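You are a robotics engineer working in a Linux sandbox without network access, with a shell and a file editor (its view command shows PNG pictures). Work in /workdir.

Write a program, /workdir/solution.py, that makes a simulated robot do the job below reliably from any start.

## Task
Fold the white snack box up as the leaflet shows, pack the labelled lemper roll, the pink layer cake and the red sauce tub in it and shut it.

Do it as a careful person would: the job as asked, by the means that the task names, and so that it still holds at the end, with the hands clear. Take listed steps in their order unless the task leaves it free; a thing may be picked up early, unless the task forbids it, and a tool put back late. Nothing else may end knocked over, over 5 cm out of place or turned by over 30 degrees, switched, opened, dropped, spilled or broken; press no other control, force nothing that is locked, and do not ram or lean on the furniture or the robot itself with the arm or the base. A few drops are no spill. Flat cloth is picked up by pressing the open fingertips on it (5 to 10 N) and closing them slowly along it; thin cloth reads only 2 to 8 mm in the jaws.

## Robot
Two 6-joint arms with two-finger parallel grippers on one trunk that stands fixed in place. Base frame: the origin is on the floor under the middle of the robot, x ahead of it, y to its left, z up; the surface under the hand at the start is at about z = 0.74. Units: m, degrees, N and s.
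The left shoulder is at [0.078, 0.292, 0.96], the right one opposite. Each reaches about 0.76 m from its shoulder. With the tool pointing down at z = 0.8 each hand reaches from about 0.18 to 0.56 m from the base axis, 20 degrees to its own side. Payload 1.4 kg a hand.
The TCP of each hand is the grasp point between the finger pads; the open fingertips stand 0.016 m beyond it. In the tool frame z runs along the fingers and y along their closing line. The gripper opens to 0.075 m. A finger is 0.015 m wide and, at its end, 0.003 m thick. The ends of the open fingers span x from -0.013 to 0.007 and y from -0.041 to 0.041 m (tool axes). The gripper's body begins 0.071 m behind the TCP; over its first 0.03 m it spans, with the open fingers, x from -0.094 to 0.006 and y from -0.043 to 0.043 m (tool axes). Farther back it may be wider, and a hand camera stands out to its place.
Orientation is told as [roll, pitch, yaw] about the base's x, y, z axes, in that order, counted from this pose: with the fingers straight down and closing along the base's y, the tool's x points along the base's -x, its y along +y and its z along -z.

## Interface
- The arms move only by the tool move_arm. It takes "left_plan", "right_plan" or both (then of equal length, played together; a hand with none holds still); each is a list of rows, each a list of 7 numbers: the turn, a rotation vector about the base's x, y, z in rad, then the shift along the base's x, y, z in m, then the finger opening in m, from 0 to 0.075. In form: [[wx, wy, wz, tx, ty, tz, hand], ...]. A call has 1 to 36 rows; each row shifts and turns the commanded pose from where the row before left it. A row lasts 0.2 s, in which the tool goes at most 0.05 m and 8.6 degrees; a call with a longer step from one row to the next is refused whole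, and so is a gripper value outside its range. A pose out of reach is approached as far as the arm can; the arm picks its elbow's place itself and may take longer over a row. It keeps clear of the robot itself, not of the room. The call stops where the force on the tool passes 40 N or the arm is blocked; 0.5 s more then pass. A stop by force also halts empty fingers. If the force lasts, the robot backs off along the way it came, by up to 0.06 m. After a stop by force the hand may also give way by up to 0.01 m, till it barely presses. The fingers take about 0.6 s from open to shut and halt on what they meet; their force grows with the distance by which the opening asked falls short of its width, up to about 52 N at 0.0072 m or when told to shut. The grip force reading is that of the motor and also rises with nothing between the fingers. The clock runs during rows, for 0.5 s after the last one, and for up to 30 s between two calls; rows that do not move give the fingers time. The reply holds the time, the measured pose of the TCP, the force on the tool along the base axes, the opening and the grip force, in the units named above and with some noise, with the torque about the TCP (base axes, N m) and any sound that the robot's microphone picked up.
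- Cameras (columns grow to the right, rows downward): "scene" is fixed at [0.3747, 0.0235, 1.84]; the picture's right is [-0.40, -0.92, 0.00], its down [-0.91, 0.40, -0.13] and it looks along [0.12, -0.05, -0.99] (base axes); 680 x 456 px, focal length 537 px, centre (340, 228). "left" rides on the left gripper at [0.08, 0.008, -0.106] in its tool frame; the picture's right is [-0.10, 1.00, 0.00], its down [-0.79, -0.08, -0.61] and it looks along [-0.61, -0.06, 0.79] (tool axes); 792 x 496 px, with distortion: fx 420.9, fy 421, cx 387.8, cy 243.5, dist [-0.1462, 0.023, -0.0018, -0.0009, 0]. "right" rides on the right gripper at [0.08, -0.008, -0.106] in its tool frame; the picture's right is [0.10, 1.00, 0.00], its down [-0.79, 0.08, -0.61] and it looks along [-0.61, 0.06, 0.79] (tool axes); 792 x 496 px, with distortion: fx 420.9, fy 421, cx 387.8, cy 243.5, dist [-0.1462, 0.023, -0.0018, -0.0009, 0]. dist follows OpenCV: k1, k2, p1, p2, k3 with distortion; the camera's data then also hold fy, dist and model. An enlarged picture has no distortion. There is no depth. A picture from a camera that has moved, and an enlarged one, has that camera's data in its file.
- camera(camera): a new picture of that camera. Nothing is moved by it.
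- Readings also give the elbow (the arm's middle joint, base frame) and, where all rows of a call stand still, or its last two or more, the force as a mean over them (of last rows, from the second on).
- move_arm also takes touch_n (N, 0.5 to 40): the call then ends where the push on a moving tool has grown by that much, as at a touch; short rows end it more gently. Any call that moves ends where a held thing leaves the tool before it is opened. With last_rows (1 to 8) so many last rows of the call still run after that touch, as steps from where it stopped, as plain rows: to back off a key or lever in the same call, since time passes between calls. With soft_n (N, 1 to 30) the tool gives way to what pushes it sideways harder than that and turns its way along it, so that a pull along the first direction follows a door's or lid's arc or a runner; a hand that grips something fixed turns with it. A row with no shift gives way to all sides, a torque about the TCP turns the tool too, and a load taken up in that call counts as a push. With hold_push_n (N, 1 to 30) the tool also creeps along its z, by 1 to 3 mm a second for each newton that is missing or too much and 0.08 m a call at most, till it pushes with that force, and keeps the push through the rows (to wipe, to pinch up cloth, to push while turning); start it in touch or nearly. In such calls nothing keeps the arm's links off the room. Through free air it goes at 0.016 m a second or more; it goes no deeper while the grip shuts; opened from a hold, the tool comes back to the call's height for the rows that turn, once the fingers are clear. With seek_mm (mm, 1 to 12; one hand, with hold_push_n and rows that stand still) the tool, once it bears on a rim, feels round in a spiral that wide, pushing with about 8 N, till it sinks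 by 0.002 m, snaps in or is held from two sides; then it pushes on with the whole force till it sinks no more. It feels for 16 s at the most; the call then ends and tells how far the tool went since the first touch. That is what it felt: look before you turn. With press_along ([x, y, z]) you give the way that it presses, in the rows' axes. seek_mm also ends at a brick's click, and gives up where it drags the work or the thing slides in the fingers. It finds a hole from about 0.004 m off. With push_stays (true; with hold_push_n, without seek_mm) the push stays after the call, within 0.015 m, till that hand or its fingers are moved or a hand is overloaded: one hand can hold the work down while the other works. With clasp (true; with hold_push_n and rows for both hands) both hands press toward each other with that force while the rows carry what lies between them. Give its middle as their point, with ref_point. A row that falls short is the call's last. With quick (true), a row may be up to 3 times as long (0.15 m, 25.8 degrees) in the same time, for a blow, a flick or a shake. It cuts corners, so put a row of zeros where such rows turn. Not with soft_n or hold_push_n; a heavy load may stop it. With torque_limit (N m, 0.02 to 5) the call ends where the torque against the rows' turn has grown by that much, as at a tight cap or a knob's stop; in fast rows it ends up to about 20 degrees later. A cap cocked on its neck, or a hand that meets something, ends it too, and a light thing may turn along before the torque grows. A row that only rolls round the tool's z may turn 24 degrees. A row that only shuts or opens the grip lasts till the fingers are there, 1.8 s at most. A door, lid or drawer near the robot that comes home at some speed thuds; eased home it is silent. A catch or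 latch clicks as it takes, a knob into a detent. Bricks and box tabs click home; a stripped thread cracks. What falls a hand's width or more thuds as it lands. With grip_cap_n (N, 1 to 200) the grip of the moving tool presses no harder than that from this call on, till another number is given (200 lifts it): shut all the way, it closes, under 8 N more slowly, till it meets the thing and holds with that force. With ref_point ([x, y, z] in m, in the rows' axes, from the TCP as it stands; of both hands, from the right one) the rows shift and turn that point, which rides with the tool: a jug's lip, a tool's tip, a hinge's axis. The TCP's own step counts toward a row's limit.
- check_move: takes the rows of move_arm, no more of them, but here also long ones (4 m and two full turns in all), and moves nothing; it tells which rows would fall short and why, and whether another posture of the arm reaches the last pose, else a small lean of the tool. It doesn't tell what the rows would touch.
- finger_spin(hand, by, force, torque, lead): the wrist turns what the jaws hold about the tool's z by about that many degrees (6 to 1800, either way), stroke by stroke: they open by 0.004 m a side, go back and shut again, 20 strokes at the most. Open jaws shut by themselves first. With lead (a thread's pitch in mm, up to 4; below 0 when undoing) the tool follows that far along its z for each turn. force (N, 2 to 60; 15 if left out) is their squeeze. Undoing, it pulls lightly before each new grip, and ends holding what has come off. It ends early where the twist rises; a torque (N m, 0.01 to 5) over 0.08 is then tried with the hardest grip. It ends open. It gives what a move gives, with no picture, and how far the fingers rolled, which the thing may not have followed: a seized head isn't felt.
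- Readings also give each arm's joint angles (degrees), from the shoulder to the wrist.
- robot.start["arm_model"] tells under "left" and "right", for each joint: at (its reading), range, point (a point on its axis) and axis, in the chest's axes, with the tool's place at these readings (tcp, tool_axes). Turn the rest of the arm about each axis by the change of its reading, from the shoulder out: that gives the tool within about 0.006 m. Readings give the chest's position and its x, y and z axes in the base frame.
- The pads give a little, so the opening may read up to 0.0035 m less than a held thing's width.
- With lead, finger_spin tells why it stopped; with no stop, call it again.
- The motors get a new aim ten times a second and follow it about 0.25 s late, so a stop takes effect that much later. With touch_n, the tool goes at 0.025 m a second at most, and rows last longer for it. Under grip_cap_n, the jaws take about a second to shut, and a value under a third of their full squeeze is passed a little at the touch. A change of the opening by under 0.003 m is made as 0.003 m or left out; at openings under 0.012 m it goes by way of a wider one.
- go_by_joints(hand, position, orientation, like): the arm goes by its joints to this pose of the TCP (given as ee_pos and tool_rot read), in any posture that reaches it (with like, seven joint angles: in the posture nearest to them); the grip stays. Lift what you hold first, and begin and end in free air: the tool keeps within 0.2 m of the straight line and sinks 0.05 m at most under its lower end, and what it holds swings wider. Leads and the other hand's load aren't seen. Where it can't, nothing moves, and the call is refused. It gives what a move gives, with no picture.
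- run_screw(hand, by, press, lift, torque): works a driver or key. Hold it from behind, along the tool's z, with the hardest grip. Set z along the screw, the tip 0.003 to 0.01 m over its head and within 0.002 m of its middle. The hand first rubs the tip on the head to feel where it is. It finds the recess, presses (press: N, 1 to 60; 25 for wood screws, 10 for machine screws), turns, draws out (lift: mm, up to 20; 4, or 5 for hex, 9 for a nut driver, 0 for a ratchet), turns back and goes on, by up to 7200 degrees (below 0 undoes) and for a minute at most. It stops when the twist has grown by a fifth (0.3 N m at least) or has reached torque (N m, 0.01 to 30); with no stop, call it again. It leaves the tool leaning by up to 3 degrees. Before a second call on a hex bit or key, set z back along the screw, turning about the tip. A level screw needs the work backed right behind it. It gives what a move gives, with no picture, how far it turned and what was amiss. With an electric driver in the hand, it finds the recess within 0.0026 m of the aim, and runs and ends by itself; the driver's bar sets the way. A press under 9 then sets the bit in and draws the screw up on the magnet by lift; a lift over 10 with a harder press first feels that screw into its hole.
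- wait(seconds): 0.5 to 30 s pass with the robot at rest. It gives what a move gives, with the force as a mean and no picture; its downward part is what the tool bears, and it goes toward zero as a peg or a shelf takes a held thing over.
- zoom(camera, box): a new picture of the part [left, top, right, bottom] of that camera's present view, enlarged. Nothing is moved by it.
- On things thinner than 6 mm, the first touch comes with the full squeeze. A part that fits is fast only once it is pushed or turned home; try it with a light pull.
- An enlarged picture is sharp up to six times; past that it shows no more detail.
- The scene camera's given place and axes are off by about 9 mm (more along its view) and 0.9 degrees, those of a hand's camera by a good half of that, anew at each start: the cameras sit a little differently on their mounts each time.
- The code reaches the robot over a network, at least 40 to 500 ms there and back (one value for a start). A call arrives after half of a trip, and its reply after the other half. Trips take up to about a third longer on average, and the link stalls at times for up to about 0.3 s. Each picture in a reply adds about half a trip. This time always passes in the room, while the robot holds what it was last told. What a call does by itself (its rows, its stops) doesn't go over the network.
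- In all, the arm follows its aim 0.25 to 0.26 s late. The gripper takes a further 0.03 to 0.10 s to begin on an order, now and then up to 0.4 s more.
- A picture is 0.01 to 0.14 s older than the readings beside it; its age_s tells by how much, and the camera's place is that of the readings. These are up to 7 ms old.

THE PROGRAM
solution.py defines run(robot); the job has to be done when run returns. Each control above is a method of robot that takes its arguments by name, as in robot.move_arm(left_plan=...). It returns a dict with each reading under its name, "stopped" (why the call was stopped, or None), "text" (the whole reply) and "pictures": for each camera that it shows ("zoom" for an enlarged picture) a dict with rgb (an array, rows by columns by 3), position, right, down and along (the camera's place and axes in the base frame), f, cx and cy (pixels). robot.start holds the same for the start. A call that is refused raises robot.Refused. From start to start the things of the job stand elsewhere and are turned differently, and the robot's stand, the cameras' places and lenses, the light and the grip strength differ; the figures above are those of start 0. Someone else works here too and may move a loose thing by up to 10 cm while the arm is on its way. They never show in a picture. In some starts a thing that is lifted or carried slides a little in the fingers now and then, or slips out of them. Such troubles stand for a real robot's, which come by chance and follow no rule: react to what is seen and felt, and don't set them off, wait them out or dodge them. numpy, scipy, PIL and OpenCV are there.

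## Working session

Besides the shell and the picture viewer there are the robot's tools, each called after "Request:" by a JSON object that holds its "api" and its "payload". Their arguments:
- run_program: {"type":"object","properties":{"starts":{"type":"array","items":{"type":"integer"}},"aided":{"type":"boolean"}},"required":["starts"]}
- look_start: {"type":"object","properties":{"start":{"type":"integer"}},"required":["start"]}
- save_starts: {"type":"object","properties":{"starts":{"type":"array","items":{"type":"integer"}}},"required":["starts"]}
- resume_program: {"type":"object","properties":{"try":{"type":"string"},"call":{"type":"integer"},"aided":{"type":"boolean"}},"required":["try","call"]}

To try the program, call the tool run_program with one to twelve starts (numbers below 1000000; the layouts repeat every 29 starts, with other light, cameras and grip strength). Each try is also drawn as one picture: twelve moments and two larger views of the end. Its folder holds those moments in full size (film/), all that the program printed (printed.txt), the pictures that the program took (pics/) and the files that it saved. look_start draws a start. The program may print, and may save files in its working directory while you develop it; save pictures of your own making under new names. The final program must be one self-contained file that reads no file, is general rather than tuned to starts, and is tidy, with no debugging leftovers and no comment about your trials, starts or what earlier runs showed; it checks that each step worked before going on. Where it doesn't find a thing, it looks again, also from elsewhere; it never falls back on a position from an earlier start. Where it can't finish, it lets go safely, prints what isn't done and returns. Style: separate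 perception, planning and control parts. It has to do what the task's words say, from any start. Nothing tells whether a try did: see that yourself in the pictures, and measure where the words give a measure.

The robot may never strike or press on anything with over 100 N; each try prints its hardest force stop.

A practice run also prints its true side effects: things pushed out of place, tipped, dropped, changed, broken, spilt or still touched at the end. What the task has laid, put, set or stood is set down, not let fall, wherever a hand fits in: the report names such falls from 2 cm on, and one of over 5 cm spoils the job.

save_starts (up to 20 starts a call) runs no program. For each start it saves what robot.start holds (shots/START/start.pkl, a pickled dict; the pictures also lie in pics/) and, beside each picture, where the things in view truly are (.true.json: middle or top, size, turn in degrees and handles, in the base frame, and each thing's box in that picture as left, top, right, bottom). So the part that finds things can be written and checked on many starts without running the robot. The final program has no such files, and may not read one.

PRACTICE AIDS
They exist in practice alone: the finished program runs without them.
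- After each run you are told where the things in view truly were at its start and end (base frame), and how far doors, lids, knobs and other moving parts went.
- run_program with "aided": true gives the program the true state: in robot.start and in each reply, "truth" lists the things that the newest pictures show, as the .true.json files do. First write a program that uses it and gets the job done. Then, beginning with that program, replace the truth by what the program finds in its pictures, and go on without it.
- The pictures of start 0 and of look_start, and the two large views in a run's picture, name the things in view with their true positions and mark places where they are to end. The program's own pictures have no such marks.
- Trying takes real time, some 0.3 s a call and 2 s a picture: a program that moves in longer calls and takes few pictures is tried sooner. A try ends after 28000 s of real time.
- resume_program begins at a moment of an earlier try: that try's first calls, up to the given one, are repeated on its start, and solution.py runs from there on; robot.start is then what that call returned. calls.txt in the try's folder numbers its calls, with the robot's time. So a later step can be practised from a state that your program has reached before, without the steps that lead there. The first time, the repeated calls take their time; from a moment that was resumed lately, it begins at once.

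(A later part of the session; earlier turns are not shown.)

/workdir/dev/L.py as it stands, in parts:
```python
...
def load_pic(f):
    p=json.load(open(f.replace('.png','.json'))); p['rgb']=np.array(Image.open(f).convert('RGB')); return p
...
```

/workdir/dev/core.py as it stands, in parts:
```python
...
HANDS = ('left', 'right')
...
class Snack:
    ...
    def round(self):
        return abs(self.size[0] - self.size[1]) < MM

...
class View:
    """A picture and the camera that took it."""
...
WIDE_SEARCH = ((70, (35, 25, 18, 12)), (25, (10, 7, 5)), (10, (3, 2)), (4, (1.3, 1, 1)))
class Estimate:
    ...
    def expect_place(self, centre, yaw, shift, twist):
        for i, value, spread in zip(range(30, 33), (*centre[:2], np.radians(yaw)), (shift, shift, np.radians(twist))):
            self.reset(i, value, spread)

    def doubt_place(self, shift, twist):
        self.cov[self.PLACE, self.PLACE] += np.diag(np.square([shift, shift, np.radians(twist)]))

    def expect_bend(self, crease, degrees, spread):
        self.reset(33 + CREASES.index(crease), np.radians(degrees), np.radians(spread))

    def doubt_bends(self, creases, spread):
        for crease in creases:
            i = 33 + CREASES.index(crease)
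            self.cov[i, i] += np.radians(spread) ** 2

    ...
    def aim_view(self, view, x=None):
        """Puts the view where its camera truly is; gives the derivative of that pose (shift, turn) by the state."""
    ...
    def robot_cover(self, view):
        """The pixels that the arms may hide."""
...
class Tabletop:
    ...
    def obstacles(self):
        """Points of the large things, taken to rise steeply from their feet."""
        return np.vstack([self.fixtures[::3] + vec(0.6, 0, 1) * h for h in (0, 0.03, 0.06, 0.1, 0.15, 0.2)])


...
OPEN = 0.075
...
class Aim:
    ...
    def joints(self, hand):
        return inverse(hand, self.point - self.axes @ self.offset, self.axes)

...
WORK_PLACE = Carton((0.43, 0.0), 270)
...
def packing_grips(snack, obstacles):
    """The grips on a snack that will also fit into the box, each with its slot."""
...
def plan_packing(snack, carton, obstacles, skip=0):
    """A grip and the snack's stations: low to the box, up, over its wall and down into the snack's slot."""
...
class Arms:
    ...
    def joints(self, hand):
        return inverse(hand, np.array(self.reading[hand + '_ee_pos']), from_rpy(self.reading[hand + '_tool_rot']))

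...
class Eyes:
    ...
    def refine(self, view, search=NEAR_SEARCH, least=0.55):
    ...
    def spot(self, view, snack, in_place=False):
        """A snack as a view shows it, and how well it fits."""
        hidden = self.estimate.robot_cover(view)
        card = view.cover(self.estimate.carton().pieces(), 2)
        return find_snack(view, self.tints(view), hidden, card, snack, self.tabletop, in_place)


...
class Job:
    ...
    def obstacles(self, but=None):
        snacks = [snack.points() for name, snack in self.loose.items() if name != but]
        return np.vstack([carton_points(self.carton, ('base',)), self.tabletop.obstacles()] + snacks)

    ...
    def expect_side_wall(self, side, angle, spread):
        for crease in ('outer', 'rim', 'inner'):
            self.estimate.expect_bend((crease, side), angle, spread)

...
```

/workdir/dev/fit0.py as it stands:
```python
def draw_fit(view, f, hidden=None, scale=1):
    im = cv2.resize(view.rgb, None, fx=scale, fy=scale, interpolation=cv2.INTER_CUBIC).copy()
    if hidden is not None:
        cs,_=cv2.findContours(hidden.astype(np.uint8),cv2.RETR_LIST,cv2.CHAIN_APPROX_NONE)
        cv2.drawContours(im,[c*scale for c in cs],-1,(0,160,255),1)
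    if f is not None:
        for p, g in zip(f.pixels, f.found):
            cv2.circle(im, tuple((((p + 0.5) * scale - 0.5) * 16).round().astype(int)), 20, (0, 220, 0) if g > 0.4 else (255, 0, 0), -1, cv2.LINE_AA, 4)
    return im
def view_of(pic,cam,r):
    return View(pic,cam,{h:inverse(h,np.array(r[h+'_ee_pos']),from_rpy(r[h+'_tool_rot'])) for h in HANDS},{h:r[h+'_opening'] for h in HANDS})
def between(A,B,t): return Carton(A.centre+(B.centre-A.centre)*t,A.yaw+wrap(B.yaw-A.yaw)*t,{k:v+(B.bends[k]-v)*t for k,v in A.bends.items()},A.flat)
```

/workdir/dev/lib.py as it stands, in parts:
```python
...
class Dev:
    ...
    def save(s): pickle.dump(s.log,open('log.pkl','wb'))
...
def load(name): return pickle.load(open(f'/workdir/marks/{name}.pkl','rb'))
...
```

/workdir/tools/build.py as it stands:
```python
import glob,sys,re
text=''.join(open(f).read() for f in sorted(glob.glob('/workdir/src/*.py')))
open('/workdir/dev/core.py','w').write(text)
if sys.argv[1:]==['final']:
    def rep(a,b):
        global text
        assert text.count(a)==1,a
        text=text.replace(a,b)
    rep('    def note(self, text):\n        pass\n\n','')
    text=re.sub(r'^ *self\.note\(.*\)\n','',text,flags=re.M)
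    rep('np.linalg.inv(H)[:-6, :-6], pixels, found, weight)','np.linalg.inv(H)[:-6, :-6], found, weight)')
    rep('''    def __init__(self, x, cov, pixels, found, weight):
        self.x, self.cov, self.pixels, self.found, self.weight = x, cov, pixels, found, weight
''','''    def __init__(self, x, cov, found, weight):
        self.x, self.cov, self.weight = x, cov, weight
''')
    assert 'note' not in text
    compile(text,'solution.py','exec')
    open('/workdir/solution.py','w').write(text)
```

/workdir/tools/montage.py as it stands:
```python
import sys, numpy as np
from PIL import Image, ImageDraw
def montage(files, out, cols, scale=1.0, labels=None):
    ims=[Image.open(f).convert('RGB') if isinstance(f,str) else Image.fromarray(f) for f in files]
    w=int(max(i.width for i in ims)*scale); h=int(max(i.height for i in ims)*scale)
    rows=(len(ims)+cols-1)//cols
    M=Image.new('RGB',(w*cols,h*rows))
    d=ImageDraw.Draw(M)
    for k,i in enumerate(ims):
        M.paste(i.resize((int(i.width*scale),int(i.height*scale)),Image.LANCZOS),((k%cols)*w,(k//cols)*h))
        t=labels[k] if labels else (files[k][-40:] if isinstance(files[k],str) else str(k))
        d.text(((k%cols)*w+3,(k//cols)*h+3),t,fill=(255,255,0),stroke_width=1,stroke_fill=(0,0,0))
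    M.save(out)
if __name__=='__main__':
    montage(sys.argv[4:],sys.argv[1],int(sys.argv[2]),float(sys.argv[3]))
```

```bash
cd /workdir; ls runs/126_start227/film; ls runs/126_start227/pics | sed -n 1,200p | tr '\n' ' '
```

```text
00_0s.png
01_34s.png
02_63s.png
03_111s.png
04_153s.png
05_209s.png
06_238s.png
07_333s.png
08_390s.png
09_440s.png
10_463s.png
11_465s.png
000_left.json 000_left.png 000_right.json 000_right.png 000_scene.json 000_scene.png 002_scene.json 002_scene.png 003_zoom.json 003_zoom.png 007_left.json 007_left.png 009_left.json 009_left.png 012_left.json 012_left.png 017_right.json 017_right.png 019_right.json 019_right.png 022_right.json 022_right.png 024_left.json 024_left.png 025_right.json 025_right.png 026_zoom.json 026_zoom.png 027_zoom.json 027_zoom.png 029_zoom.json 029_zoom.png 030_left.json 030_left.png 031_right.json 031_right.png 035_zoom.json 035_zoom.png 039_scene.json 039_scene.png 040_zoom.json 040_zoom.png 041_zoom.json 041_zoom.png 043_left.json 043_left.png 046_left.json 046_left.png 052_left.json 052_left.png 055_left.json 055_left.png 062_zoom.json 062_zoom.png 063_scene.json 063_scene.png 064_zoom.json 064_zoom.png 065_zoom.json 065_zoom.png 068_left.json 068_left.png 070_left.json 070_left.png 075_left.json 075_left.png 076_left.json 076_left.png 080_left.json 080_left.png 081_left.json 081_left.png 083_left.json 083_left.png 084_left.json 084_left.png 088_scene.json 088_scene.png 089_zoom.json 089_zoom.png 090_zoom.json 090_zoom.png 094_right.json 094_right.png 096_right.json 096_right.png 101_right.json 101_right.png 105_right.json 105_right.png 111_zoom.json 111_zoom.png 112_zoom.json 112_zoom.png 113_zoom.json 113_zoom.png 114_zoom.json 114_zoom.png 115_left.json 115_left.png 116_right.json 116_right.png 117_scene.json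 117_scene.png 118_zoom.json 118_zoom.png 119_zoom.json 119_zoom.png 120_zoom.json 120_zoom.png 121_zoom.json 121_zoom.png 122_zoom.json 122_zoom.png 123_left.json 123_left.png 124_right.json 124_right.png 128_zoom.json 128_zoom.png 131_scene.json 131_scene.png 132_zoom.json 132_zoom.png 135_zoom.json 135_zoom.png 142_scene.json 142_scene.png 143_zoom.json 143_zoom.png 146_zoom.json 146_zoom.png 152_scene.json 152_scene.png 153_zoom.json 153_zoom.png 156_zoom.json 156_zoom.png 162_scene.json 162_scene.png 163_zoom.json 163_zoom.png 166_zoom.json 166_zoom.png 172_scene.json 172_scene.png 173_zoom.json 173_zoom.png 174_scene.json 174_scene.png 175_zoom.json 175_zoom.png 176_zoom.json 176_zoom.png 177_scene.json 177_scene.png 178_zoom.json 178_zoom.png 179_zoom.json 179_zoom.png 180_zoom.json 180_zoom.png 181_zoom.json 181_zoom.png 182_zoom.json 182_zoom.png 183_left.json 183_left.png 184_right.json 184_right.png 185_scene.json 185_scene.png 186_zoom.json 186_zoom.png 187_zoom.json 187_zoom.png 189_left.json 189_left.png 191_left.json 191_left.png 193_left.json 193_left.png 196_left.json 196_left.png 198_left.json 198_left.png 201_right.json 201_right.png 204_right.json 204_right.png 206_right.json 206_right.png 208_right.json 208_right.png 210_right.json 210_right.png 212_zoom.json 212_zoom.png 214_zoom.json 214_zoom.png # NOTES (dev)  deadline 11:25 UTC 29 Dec
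```

View /workdir/runs/126_start227/film.png

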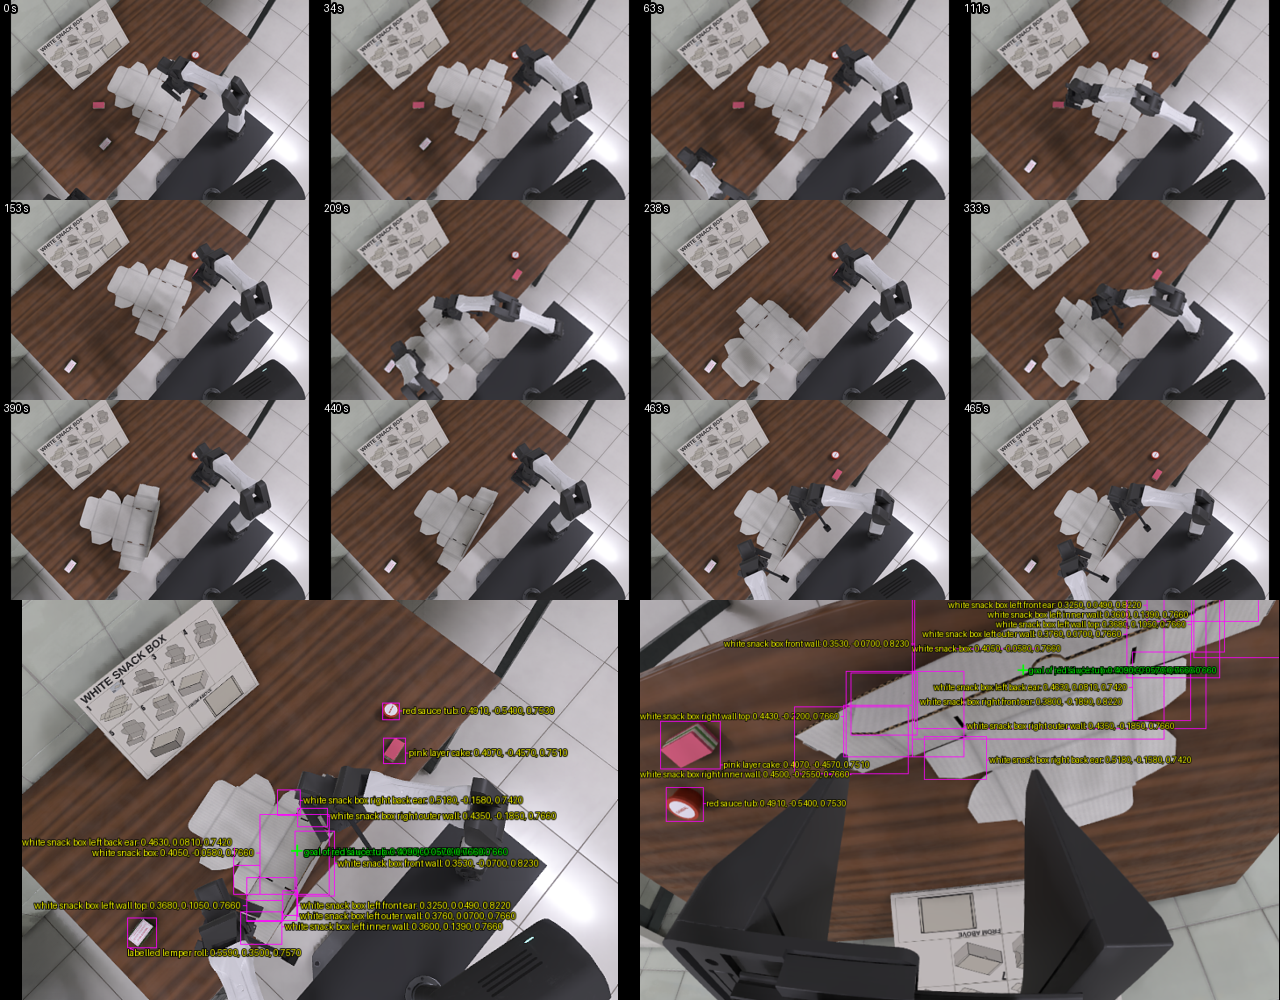

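```bash
cd /workdir; grep -n "class Carton" -A62 src/b_model.py; grep -n "class Tabletop" -A62 src/c_vision.py; cat runs/125_start227/printed.txt; cat dev/L.py
```

```text
78:class Carton:
79-    """Where the carton lies, how far each crease is bent (degrees) and which panel is flat on the table."""
80-
81-    def __init__(self, centre, yaw, bends=None, flat='base'):
82-        self.centre = vec(centre[0], centre[1], TABLE)
83-        self.yaw, self.flat = yaw, flat
84-        self.bends = dict.fromkeys(CREASES, 0.0) if bends is None else dict(bends)
85-
86-    def bent(self, bends):
87-        return Carton(self.centre, self.yaw, {**self.bends, **bends}, self.flat)
88-
89-    def lying_on(self, flat):
90-        return Carton(self.centre, self.yaw, self.bends, flat)
91-
92-    def towards(self, other, share):
93-        bends = {c: v + share * (other.bends[c] - v) for c, v in self.bends.items()}
94-        return Carton(self.centre + share * (other.centre - self.centre), self.yaw + share * wrap(other.yaw - self.yaw),
95-                      bends, self.flat)
96-
97-    def near(self, other, shift, twist):
98-        return np.linalg.norm(self.centre - other.centre) < shift and abs(wrap(self.yaw - other.yaw)) < twist
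99-
100-    def walled(self, side):
101-        """Whether a side wall is finished."""
102-        return self.bends['outer', side] > 75
103-
104-    @property
105-    def axes(self):
106-        return rot_z(np.radians(self.yaw))
107-
108-    def at(self, x, y, z=0.0):
109-        return self.centre + self.axes @ vec(x, y, z) * MM
110-
111-    def local(self, p):
112-        return (p - self.centre) @ self.axes / MM
113-
114-    def frames(self):
115-        """For each panel (R, t): its point p of the flat blank (mm) is at R p MM + t."""
116-        F = {'base': (self.axes, self.centre)}
117-        for name in CREASES:
118-            panel = PANELS[name]
119-            R, t = F[panel.parent]
120-            fold = turn(panel.axis, self.bends[name])
121-            F[name] = (R @ fold, t + R @ (panel.crease - fold @ panel.crease) * MM)
122-        tip, origin = self.axes @ F[self.flat][0].T, F[self.flat][1]
123-        return {name: (tip @ R, self.centre + tip @ (t - origin)) for name, (R, t) in F.items()}
124-
125-    def on(self, name, x, y, z=HALF_CARD):
126-        R, t = self.frames()[name]
127-        return R @ vec(x, y, z) * MM + t
128-
129-    def normal(self, name):
130-        """The direction in which a panel's inner face looks."""
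131-        return self.frames()[name][0][:, 2]
132-
133-    def pieces(self):
134-        """The corners of each panel."""
135-        return [prism(PANELS[name].hull, 0, 2 * HALF_CARD) * MM @ R.T + t for name, (R, t) in self.frames().items()]
136-
137-
138-def panel_samples(panel, spacing=9.0):
139-    rim = [a + (b - a) * t for a, b in zip(panel.hull, np.roll(panel.hull, -1, 0))
140-           for t in np.arange(0, 1, min(1, spacing / 2 / np.linalg.norm(b - a)))]
413:class Tabletop:
414-    """The table as far as it has been seen: its extent, its bare places and the large things on it."""
415-
416-    def __init__(self):
417-        self.bare = self.covered = self.extent = np.zeros(MAP_POINTS.shape[:2], bool)
418-        self.fixtures = np.zeros((0, 3))
419-
420-    def add(self, view, tints, hidden):
421-        near = np.linalg.norm(MAP_POINTS - view.place, axis=2) < (9 if view.camera == 'scene' else 0.55)
422-        wood = cv2.morphologyEx(tints['wood'].astype(np.uint8), cv2.MORPH_OPEN, round_kernel(2)) > 0
423-        self.bare = self.bare | (table_map(view, wood & ~hidden) > 0.5) & near
424-        self.covered = self.covered | (table_map(view, ~wood & ~hidden) > 0.5) & near
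425-
426-    def conclude(self, carton):
427-        blank = np.zeros(self.bare.shape, np.uint8)
428-        blank[self.cells(carton_points(carton))] = 1
429-        blank = cv2.dilate(blank, round_kernel(5))
430-        solid = cv2.morphologyEx(self.bare.astype(np.uint8), cv2.MORPH_OPEN, round_kernel(4)) > 0
431-        labels = cv2.connectedComponents((cv2.dilate(solid.astype(np.uint8), round_kernel(8)) | blank))[1]
432-        table = (labels == labels[self.cells(carton.centre)]) & solid
433-        extent = cv2.fillConvexPoly(0 * blank, cv2.convexHull(cv2.findNonZero(table.astype(np.uint8))), 1)
434-        things = self.covered & ~self.bare & (blank == 0)
435-        large = cv2.morphologyEx(things.astype(np.uint8), cv2.MORPH_OPEN, round_kernel(9))
436-        large &= cv2.erode(extent, round_kernel(4)) & (MAP_POINTS[..., 0] > 0.27)
437-        self.extent = cv2.distanceTransform(extent, cv2.DIST_L2, 5) * MAP_CELL
438-        self.fixtures = MAP_POINTS[::2, ::2][large[::2, ::2] > 0]
439-
440-    @staticmethod
441-    def cells(points):
442-        cells = ((points[..., :2] - MAP_CORNER) / MAP_CELL).round().astype(int)
443-        return tuple(np.moveaxis(np.clip(cells, 0, np.array(MAP_POINTS.shape[:2]) - 1), -1, 0))
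444-
445-    def inset(self, points):
446-        """How far points lie inside the table's edge."""
447-        return self.extent[self.cells(points)]
448-
449-    def overrun(self, carton, clearance=0.012):
450-        """How far the carton would have to come nearer to keep clear of what stands behind it."""
451-        points = carton_points(carton)[::3]
452-        behind = self.fixtures[self.fixtures[:, 0] > 0.55]
453-        beside = abs(points[:, None, 1] - behind[:, 1]) < clearance
454-        return np.max((points[:, None, 0] + clearance - behind[:, 0])[beside], initial=0.0)
455-
456-    def obstacles(self):
457-        """Points of the large things, taken to rise steeply from their feet."""
458-        return np.vstack([self.fixtures[::3] + vec(0.6, 0, 1) * h for h in (0, 0.03, 0.06, 0.1, 0.15, 0.2)])
459-
460-
461-def fit_snack(view, gains, snack):
462-    """Shifts and turns a snack till its face and its body cover the most gain; gives it and its mean gain.
463-    It may leave the table a little along the line of sight, for the camera's height is not known exactly."""
464-    def outlines_at(pose):
465-        return [view.project(snack.at(pose[:3], pose[3]).placed(part))[0] for part in (snack.body, snack.face)]
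466-
467-    def gain(pose):
468-        outlines = outlines_at(pose)
469-        corner = np.maximum(outlines[0].min(0).astype(int), 0)
470-        end = np.maximum(outlines[0].max(0).astype(int) + 2, 0)
471-        window = np.s_[corner[1]:end[1], corner[0]:end[0]]
472-        parts = np.zeros(gains[0][window].shape, np.uint8)
473-        if not parts.size:
474-            return -1.0
475-        for i, outline in enumerate(outlines):
Trying again: the layer cake is not in the fingers.
Trying again: the lemper roll is not where it was.
Trying again: there is no way to get the lemper roll into the box.
Trying again: there is no way to get the lemper roll into the box.
Trying again: there is no way to get the lemper roll into the box.
Gave up: there is no way to get the lemper roll into the box. Not done: pack the lemper roll; pack the layer cake; pack the sauce tub; bend the tuck flap; bend the right wing; bend the left wing; shut the lid.
"""offline: everything in src plus helpers"""
import glob,json,pickle,sys,time,subprocess
from PIL import Image
subprocess.run([sys.executable,'/workdir/tools/build.py'])
from core import *
exec(open('/workdir/dev/fit0.py').read())
sys.path.insert(0,'/workdir/tools')
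from montage import montage
np.set_printoptions(precision=3,suppress=True,linewidth=200)
def load_pic(f):
    p=json.load(open(f.replace('.png','.json'))); p['rgb']=np.array(Image.open(f).convert('RGB')); return p
def sketch(carton,aims,looks=((0,0,-1),(1,0,0),(0,1,0)),centre=None,scale=700,size=(440,400),extra=()):
    """orthographic views; looks are in the carton's frame"""
    ims=[]; c=carton.at(0,0,90) if centre is None else centre
    shapes=[(np.column_stack([PANELS[n].hull,np.full(len(PANELS[n].hull),1.5)])*MM@R.T+t,(235,225,180)) for n,(R,t) in carton.frames().items()]
    for h,a in aims.items():
        if a.joints(h) is not None: shapes+=[(p,(120,160,255) if h=='left' else (255,140,120)) for p in robot_pieces(h,a.joints(h),a.opening)]
    shapes+=[(p,(100,220,100)) for p in extra]
    for d in looks:
        d=carton.axes@unit(d); r=carton.axes[:,0] if abs(d[2])>0.95 else unit(np.cross(d,Z)); dn=np.cross(d,r); im=np.full((size[1],size[0],3),255,np.uint8)
        for pts,col in sorted(shapes,key=lambda s:-(s[0].mean(0)@d)):
            hull=cv2.convexHull((np.column_stack([(pts-c)@r,(pts-c)@dn])*scale+np.array(size)/2).round().astype(np.int32))
            o=im.copy(); cv2.fillConvexPoly(o,hull,col); im=cv2.addWeighted(o,0.55,im,0.45,0); cv2.polylines(im,[hull],True,(40,40,40),1,cv2.LINE_AA)
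        ims.append(im)
    return ims
def pcs(h,a,cmd=False):
    q=a.joints(h)
    if q is None: return None
    if cmd: q=q+a.torques(h,q)*(1/JOINT_STIFFNESS+JOINT_GIVE)
    return robot_pieces(h,q,a.opening)
def cgap(h,a,C,without=(),fingers=True):
    p=pcs(h,a)
    return -99 if p is None else gap(p if fingers else p[2:],carton_points(C,without))*1e3
def tgap(h,a):
    p=pcs(h,a)
    return -99 if p is None else (np.vstack(p[2:])[:,2].min()-TABLE)*1e3
def agap(l,r,cmd=False):
    a,b=pcs('left',l,cmd),pcs('right',r,cmd)
    return -99 if a is None or b is None else gap(a,piece_points(b),0.12)*1e3
def xmin(h,a,cmd=True):
    p=pcs(h,a,cmd)
    if p is None: return -99
    P=np.vstack(p[:-2]); P=P[P[:,2]<1.03]
    return P[:,0].min()*1e3
def frame(C,head,lean,roll):
    """head: lean heading (deg, box frame); roll: heading (box frame) of the tool x axis"""
    d=lambda a:C.axes@vec(cosd(a),sind(a),0)
    z=pointing(d(head),lean); R=turn(np.cross(-Z,z)/max(np.linalg.norm(np.cross(-Z,z)),1e-9),lean)
    return tool_frame(z,x=R@d(roll))
def search_hold(h,C,pt,force,cartons,others,opening=0.0,leans=(0,12,24,36),without=('base',),top=6,heads=range(0,360,30),rolls=range(0,360,30)):
    P=np.vstack([carton_points(c,without) for c in cartons]); O=np.vstack([piece_points(pcs(OTHER[h],a)) for a in others]) if others else np.zeros((0,3)); out=[]
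    for lean in leans:
        for head in (heads if lean else [0]):
            for roll in rolls:
                a=Aim(C.at(*pt),frame(C,head,lean,roll),opening,force=force)
                m=reach_margin(h,[a,a.withdrawn(0.04)])
                if m<4: continue
                p=pcs(h,a); g=gap(p,P)*1e3; o=gap(p,O,0.08)*1e3; t=tgap(h,a); xm=xmin(h,a)
                out.append((min(m/12,g/15,o/50,t/20,(xm-175)/25),head,lean,roll,round(m),round(g),round(o),round(t),round(xm)))
    out.sort(key=lambda r:(-min(r[0],1),r[2],-r[0]))
    for r in out[:top]: print('  score %.2f head %d lean %d roll %d | margin %d card %d arm %d table %d xmin %d'%r)
    return out
def judge(h,steps,hold=None,without=(),text=''):
    R=[(reach_margin(h,[a]),xmin(h,a),tgap(h,a),cgap(h,a,D,without),99 if hold is None else min(agap(*((a,hold) if h=='left' else (hold,a)),c) for c in (0,1))) for D,a in steps]
    R=np.array(R).round().astype(int); print(text,' '.join('%s %s'%(n,str(R[:,i].tolist()).replace(' ','')) for i,n in enumerate(('reach','xmin','table','card','arm')) if R[:,i].min()<(20,200,20,15,45)[i]))
def margins(h,D,a,hold,without,ahead=None):
    r=reach_margin(h,[a])
    if r<0: return (r,0,0,0,0)
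    pts=carton_points(D,without); p=pcs(h,a)
    return (r,min(xmin(h,a),xmin(h,a,False)),tgap(h,a),gap(p,pts,0.03)*1e3,99 if hold is None else gap(pcs(h,a,True),hold,0.06)*1e3)
def optimise(h,make,P,hold,without,want=(20,200,20,18,45),scale=(10,10,10,6,12),smooth=0.004,steps=(12,6,3),free=None):
    """make(i,p)->(D,aim); coordinate descent on the rows of P"""
    P=np.array(P,float); cache={}; hp=None if hold is None else piece_points(pcs(OTHER[h],hold))
    def cost(i,p):
        k=(i,*p)
        if k not in cache:
            D,a=make(i,p); m=np.array(margins(h,D,a,hp,without)); cache[k]=(np.sum((np.maximum(want-m,0)/scale)**2),m)
        return cache[k][0]
    total=lambda P:sum(cost(i,p) for i,p in enumerate(P))+smooth*np.sum(np.diff(P,axis=0)**2)/4
    best=total(P); n=len(P)
    groups=[[i] for i in range(n)]+[list(range(i)) for i in range(2,n+1)]+[list(range(i,n)) for i in range(1,n-1)]
    for st in steps:
        better=True
        while better:
            better=False
            for g in groups:
                for j in (range(P.shape[1]) if free is None else free):
                    for d in (st,-st):
                        Q=P.copy(); Q[g,j]+=d; c=total(Q)
                        if c<best-1e-3: best,P,better=c,Q,True
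    print('cost %.2f'%best)
    for i,p in enumerate(P): print('  ',p.round().astype(int).tolist(),cache[(i,*p)][1].round().astype(int))
    return P
def nearest(h,a,D,without=()):
    p=pcs(h,a); N=['f']*4+['palm','body','stick','cam','motor','wrist','fore','upper']
    r=min((gap([p[i]],carton_points(D,[m for m in NAMES if m!=n]),0.04)*1e3,str(n),N[i]) for n in NAMES if n not in without for i in range(len(p)))
    return '%.0f %s %s'%r
```

View /workdir/runs/126_start227/map.png

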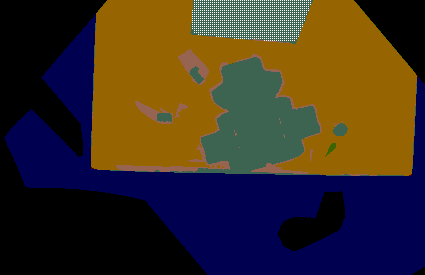

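```bash
cd /workdir; sed -n 760,775p src/d_plan.py; cat src/f_senses.py; grep -n "" runs/125_start227/calls.txt | sed -n '345,420p' | cut -d: -f2 | tr '\n' ';'; ls runs/125_start227/pics | grep png | sed -n '190,300p' | tr '\n' ' '
```

```text
                        if stations:
                            return grip, stations
    return None


# ----------------------------------------------------------------------------
# Looking
# ----------------------------------------------------------------------------
NEAR_SEARCH = WIDE_SEARCH[1:]
FINE_SEARCH = ((8, (4, 3, 2)), WIDE_SEARCH[-1])


class Eyes:
    """Takes pictures and feeds them to the estimate."""

    def __init__(self, robot, arms):
        self.robot, self.arms, self.estimate = robot, arms, arms.estimate
        self.scene = self.wrap(robot.start['pictures']['scene'], 'scene')
        self.white, self.tabletop = {}, Tabletop()

    def wrap(self, picture, camera):
        view = View(picture, camera, {h: self.arms.joints(h) for h in HANDS}, {h: self.arms.opening(h) for h in HANDS})
        self.estimate.aim_view(view)
        return view

    def view(self, camera):
        return self.wrap(self.robot.camera(camera=camera)['pictures'][camera], camera)

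    def close_up(self, points):
        """An enlarged picture from the scene camera that takes in the points."""
        self.estimate.aim_view(self.scene)
        pixels, size = self.scene.project(points)[0], self.scene.size
        half = size * np.clip(((np.ptp(pixels, axis=0) + 24) / size).max(), 0.17, 1.0) / 2
        middle = np.clip((pixels.min(0) + pixels.max(0)) / 2, half, size - half)
        box = [int(v) for v in (*(middle - half), *(middle + half))]
        return self.wrap(self.robot.zoom(camera='scene', box=box)['pictures']['zoom'], 'scene')

    def shadow(self, hand, aim):
        """The share of the work's area that an arm at an aim hides from the scene camera."""
        area = self.scene.cover([WORK_PLACE.centre + cuboid((-0.16, 0.22), (-0.26, 0.26), (0,))])
        return self.scene.cover(robot_pieces(hand, aim.joints(hand), aim.opening), 5)[area].mean()

    def box_view(self):
        return self.close_up(carton_points(self.estimate.carton()))

    def refine(self, view, search=NEAR_SEARCH, least=0.55):
        hidden = self.estimate.robot_cover(view)
        fit = self.estimate.fit_carton(view, hidden, self.estimate.x, search)
        if fit is None or fit.score < least:
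            return None
        self.estimate.accept(fit)
        if view.camera not in self.white and fit.weight.sum() > 40:
            self.white[view.camera] = card_colour(view, hidden, self.estimate.carton())
        return fit

    def search_box(self, view, twists, least=0.55):
        """Looks for the box all over a view, turned by any of the twists. What is found from afar counts only if an
        enlarged picture bears it out."""
        found = find_carton(view, self.estimate.robot_cover(view), self.estimate.carton(), twists, self.tabletop)
        if found is None:
            return False
        known, afar = (self.estimate.x.copy(), self.estimate.cov.copy()), view.camera == 'scene'
        self.estimate.expect_place(found.centre, found.yaw, 0.02, 4)
        if self.refine(view, FINE_SEARCH if afar else WIDE_SEARCH, least):
            if self.refine(self.box_view(), least=0.35 if afar else least) or not afar:
                return True
        self.estimate.x, self.estimate.cov = known
        return False

    def measure_bend(self, view, crease, low, high):
        """Finds a crease's angle within a range; None where the view doesn't show it."""
        angles = np.arange(low, high + 0.1, 1.0)
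        evidence = self.estimate.scan_bend(view, self.estimate.robot_cover(view), crease, angles)
        if evidence.max() < 5.5:
            return None
        self.estimate.expect_bend(crease, angles[evidence.argmax()], 3)
        self.refine(view, least=0.45)
        return self.estimate.carton().bends[crease]

    def measure_by_outline(self, view, crease, low, high):
        """Finds a crease's angle within a range from the carton's outline against the table."""
        angles = np.arange(high, low - 0.1, -2.0)
        hidden = self.estimate.robot_cover(view)
        return angles[self.estimate.scan_outline(view, self.tints(view), hidden, crease, angles).argmax()]

    def shows_card(self, view, corners):
        """Whether mostly card is seen within a patch of the table."""
        patch = view.cover([corners]) & ~self.estimate.robot_cover(view)
        return self.tints(view)['pale'][patch].sum() > 0.6 * patch.sum() + 50

    def tints(self, view):
        return tint_masks(view, self.white.get(view.camera, np.percentile(view.rgb, 92, axis=(0, 1))))

    def map_table(self, views):
        for view in views:
            hidden = self.estimate.robot_cover(view)
            self.tabletop.add(view, self.tints(view), hidden)
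        self.tabletop.conclude(self.estimate.carton())

    def colour_share(self, view, snack):
        """The share of a snack's outline that a view shows in the snack's own colour."""
        inside = view.cover([snack.placed(snack.body)]) & ~self.estimate.robot_cover(view)
        return self.tints(view)[snack.colour][inside].sum() / (inside.sum() + 1)

    def spot(self, view, snack, in_place=False):
        """A snack as a view shows it, and how well it fits."""
        hidden = self.estimate.robot_cover(view)
        card = view.cover(self.estimate.carton().pieces(), 2)
        return find_snack(view, self.tints(view), hidden, card, snack, self.tabletop, in_place)
345 659.3 s move_arm;346 660.4 s move_arm;347 661.4 s move_arm;348 661.6 s camera;349 662.7 s move_arm;350 663.6 s move_arm;351 666.1 s move_arm;352 668.5 s move_arm;353 669.3 s go_by_joints;354 669.5 s zoom;355 675.5 s move_arm;356 675.6 s camera;357 677.2 s move_arm;358 677.4 s camera;359 679.0 s move_arm;360 679.9 s move_arm;361 682.2 s move_arm;362 683.3 s move_arm;363 684.4 s move_arm;364 685.2 s move_arm;365 686.1 s move_arm;366 688.6 s move_arm;367 691.0 s move_arm;368 691.9 s go_by_joints;369 692.1 s zoom;370 697.6 s move_arm;371 697.8 s camera;372 699.6 s move_arm;373 699.7 s camera;374 701.4 s move_arm;375 702.2 s move_arm;376 704.4 s move_arm;377 705.5 s move_arm;378 706.6 s move_arm;379 707.5 s move_arm;380 708.3 s move_arm;381 710.8 s move_arm;382 713.1 s move_arm;383 714.0 s go_by_joints;384 714.2 s zoom;385 714.7 s zoom;386 715.0 s zoom;387 720.8 s move_arm;388 720.9 s camera;389 722.5 s move_arm;390 722.7 s camera;391 724.3 s move_arm;392 725.2 s move_arm;393 727.9 s move_arm;394 729.0 s move_arm;395 729.2 s camera;396 730.3 s move_arm;397 731.2 s move_arm;398 733.7 s move_arm;399 736.0 s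 move_arm;400 736.2 s zoom;401 741.6 s move_arm;402 741.8 s camera;403 743.4 s move_arm;404 743.6 s camera;405 745.2 s move_arm;406 746.1 s move_arm;407 748.2 s move_arm;408 749.3 s move_arm;409 750.4 s move_arm;410 751.2 s move_arm;411 752.1 s move_arm;412 754.6 s move_arm;413 756.9 s move_arm;414 757.8 s go_by_joints;415 758.0 s zoom;416 763.5 s move_arm;417 763.6 s camera;418 765.2 s move_arm;419 765.4 s camera;420 767.0 s move_arm;
```

```bash
cd /workdir; ls runs/125_start227/pics | grep png | tail -75 | tr '\n' ' '; sed -n '300,345p' runs/125_start227/calls.txt | tr '\n' ';'; ls runs/125_start227; cat runs/125_start227/pics/$(ls runs/125_start227/pics | grep json | tail -1)
```

```text
212_right.png 214_right.png 216_zoom.png 217_zoom.png 220_zoom.png 223_right.png 230_right.png 245_zoom.png 246_zoom.png 247_zoom.png 248_zoom.png 250_zoom.png 254_zoom.png 259_zoom.png 260_zoom.png 264_right.png 270_zoom.png 274_zoom.png 275_zoom.png 280_left.png 281_zoom.png 284_zoom.png 285_zoom.png 301_zoom.png 308_zoom.png 325_zoom.png 326_zoom.png 328_left.png 331_zoom.png 332_zoom.png 334_left.png 337_left.png 348_zoom.png 350_left.png 352_left.png 364_zoom.png 366_left.png 368_left.png 379_zoom.png 380_zoom.png 381_zoom.png 384_left.png 386_left.png 392_left.png 398_zoom.png 400_left.png 402_left.png 414_zoom.png 416_left.png 418_left.png 429_zoom.png 430_zoom.png 431_zoom.png 433_left.png 435_left.png 441_left.png 446_zoom.png 448_left.png 450_left.png 461_zoom.png 464_left.png 466_left.png 472_left.png 478_zoom.png 479_zoom.png 480_zoom.png 482_left.png 484_left.png 495_zoom.png 498_left.png 500_left.png 509_zoom.png 511_left.png 513_left.png 522_zoom.png 300 593.2 s move_arm;301 594.1 s move_arm;302 595.0 s move_arm;303 597.5 s move_arm;304 599.9 s move_arm;305 600.8 s go_by_joints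;306 601.0 s zoom;307 606.7 s move_arm;308 606.8 s camera;309 608.5 s move_arm;310 608.6 s camera;311 610.3 s move_arm;312 611.2 s move_arm;313 613.3 s move_arm;314 614.4 s move_arm;315 615.5 s move_arm;316 616.4 s move_arm;317 617.3 s move_arm;318 620.0 s move_arm;319 622.3 s move_arm;320 623.2 s go_by_joints;321 623.3 s zoom;322 628.9 s move_arm;323 629.1 s camera;324 630.7 s move_arm;325 630.9 s camera;326 632.5 s move_arm;327 633.4 s move_arm;328 636.2 s move_arm;329 637.3 s move_arm;330 638.4 s move_arm;331 639.2 s move_arm;332 640.2 s move_arm;333 642.5 s move_arm;334 644.9 s move_arm;335 645.7 s go_by_joints;336 645.9 s zoom;337 646.4 s zoom;338 646.7 s zoom;339 652.7 s move_arm;340 652.9 s camera;341 654.5 s move_arm;342 654.7 s camera;343 656.3 s move_arm;344 657.2 s move_arm;345 659.3 s move_arm;calls.txt
film
film.png
pics
printed.txt
solution.py
{"position": [0.1696, 0.1197, 2.1753], "right": [-0.7435, -0.6687, 0.0], "down": [-0.6395, 0.7111, -0.2921], "along": [0.1953, -0.2172, -0.9564], "f": 1442.7, "cx": 783.0, "cy": -69.1, "age_s": 0.042}
```

```bash
cd /workdir; cat > /tmp/t227.py <<'EOF'
import sys; sys.path.insert(0,'/workdir/dev')
from L import *
import core
J=pickle.load(open('/workdir/runs/126_start227/1.pkl','rb'))['J']
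E,I,A=J.estimate,J.eyes,J.arms
def view(n):
    p=load_pic('/workdir/runs/125_start227/pics/%s.png'%n)
    p={k:(np.array(v) if isinstance(v,list) else v) for k,v in p.items()}
    v=View(p,'scene',{h:J.homes[h].joints(h) for h in HANDS},{h:OPEN for h in HANDS}); E.aim_view(v); return v
for s in (1,-1):
    J.expect_side_wall(s,90,1)
    for ear in ('front ear','back ear'): E.expect_bend((ear,s),90,1)
for w in ('front','back'): E.expect_bend(w,88,2)
E.expect_place(WORK_PLACE.centre,WORK_PLACE.yaw,0.02,4)
ims=[]
for n in ('325_zoom','331_zoom','380_zoom'):
    v=view(n); E.doubt_place(0.006,2); E.doubt_bends(['lid','flap',('wing',1),('wing',-1)],1)
    f=I.refine(v,WIDE_SEARCH,least=0.3); C=J.carton
    print(n,f and f.score,C.centre,C.yaw,{k:round(C.bends[k]) for k in ('back','lid','flap',('wing',1),('wing',-1))})
    if f: Image.fromarray(draw_fit(v,f,E.robot_cover(v))).save('/tmp/f_%s.png'%n); ims.append('/tmp/f_%s.png'%n)
for n in ('326_zoom','332_zoom','348_zoom','364_zoom','381_zoom','522_zoom'):
    s,sc=I.spot(view(n),J.loose['lemper roll'])
    J.loose['lemper roll']=s
    ob=J.obstacles(but='lemper roll')
    print(n,s.foot,s.yaw,sc,'grips',len(list(packing_grips(s,ob))),[plan_packing(s,J.carton,ob,k) is not None for k in (0,1,2)])
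pickle.dump(J,open('/tmp/J227.pkl','wb'))
montage('/workdir/view/a.png',3,0.6,ims)
EOF
python3 /tmp/t227.py
```

```text
325_zoom 0.7607770635191288 [ 0.45  -0.008  0.74 ] 266.8614440817787 {'back': 90, 'lid': -1, 'flap': 0, ('wing', 1): 1, ('wing', -1): 1}
331_zoom 0.7642568879297754 [ 0.45  -0.008  0.74 ] 266.8713393528669 {'back': 90, 'lid': -1, 'flap': 1, ('wing', 1): 1, ('wing', -1): 1}
380_zoom 0.7643195559547691 [ 0.45  -0.008  0.74 ] 266.8728718752869 {'back': 90, 'lid': -1, 'flap': 1, ('wing', 1): 1, ('wing', -1): 1}
326_zoom [0.572 0.327 0.74 ] 185.55 0.755871478432325 grips 2 [True, True, False]
332_zoom [0.517 0.377 0.74 ] 189.0 0.7595630823205669 grips 2 [True, True, False]
348_zoom [0.522 0.35  0.74 ] 189.0 0.7444548066936004 grips 2 [True, True, False]
364_zoom [0.523 0.351 0.74 ] 187.8 0.7605817757639558 grips 2 [True, True, False]
381_zoom [0.525 0.351 0.74 ] 187.95 0.7528578996912021 grips 2 [True, True, False]
522_zoom [0.523 0.349 0.74 ] 187.8 0.7501936783764293 grips 2 [True, True, False]Traceback (most recent call last):
  File "/tmp/t227.py", line 27, in <module>
    montage('/workdir/view/a.png',3,0.6,ims)
    ~~~~~~~^^^^^^^^^^^^^^^^^^^^^^^^^^^^^^^^^
  File "/workdir/tools/montage.py", line 4, in montage
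    ims=[Image.open(f).convert('RGB') if isinstance(f,str) else Image.fromarray(f) for f in files]
         ~~~~~~~~~~^^^
    fp = builtins.open(filename, "rb")
IsADirectoryError: [Errno 21] Is a directory: '/'
```

```bash
cd /workdir; ls runs/125_start227/film; python3 tools/montage.py view/a.png 3 0.62 runs/125_start227/film/{02,04,06,08,09}*.png runs/125_start227/pics/325_zoom.png
```

```text
00_0s.png
01_35s.png
02_73s.png
03_111s.png
04_168s.png
05_219s.png
06_281s.png
07_396s.png
08_499s.png
09_586s.png
10_725s.png
11_844s.png
```

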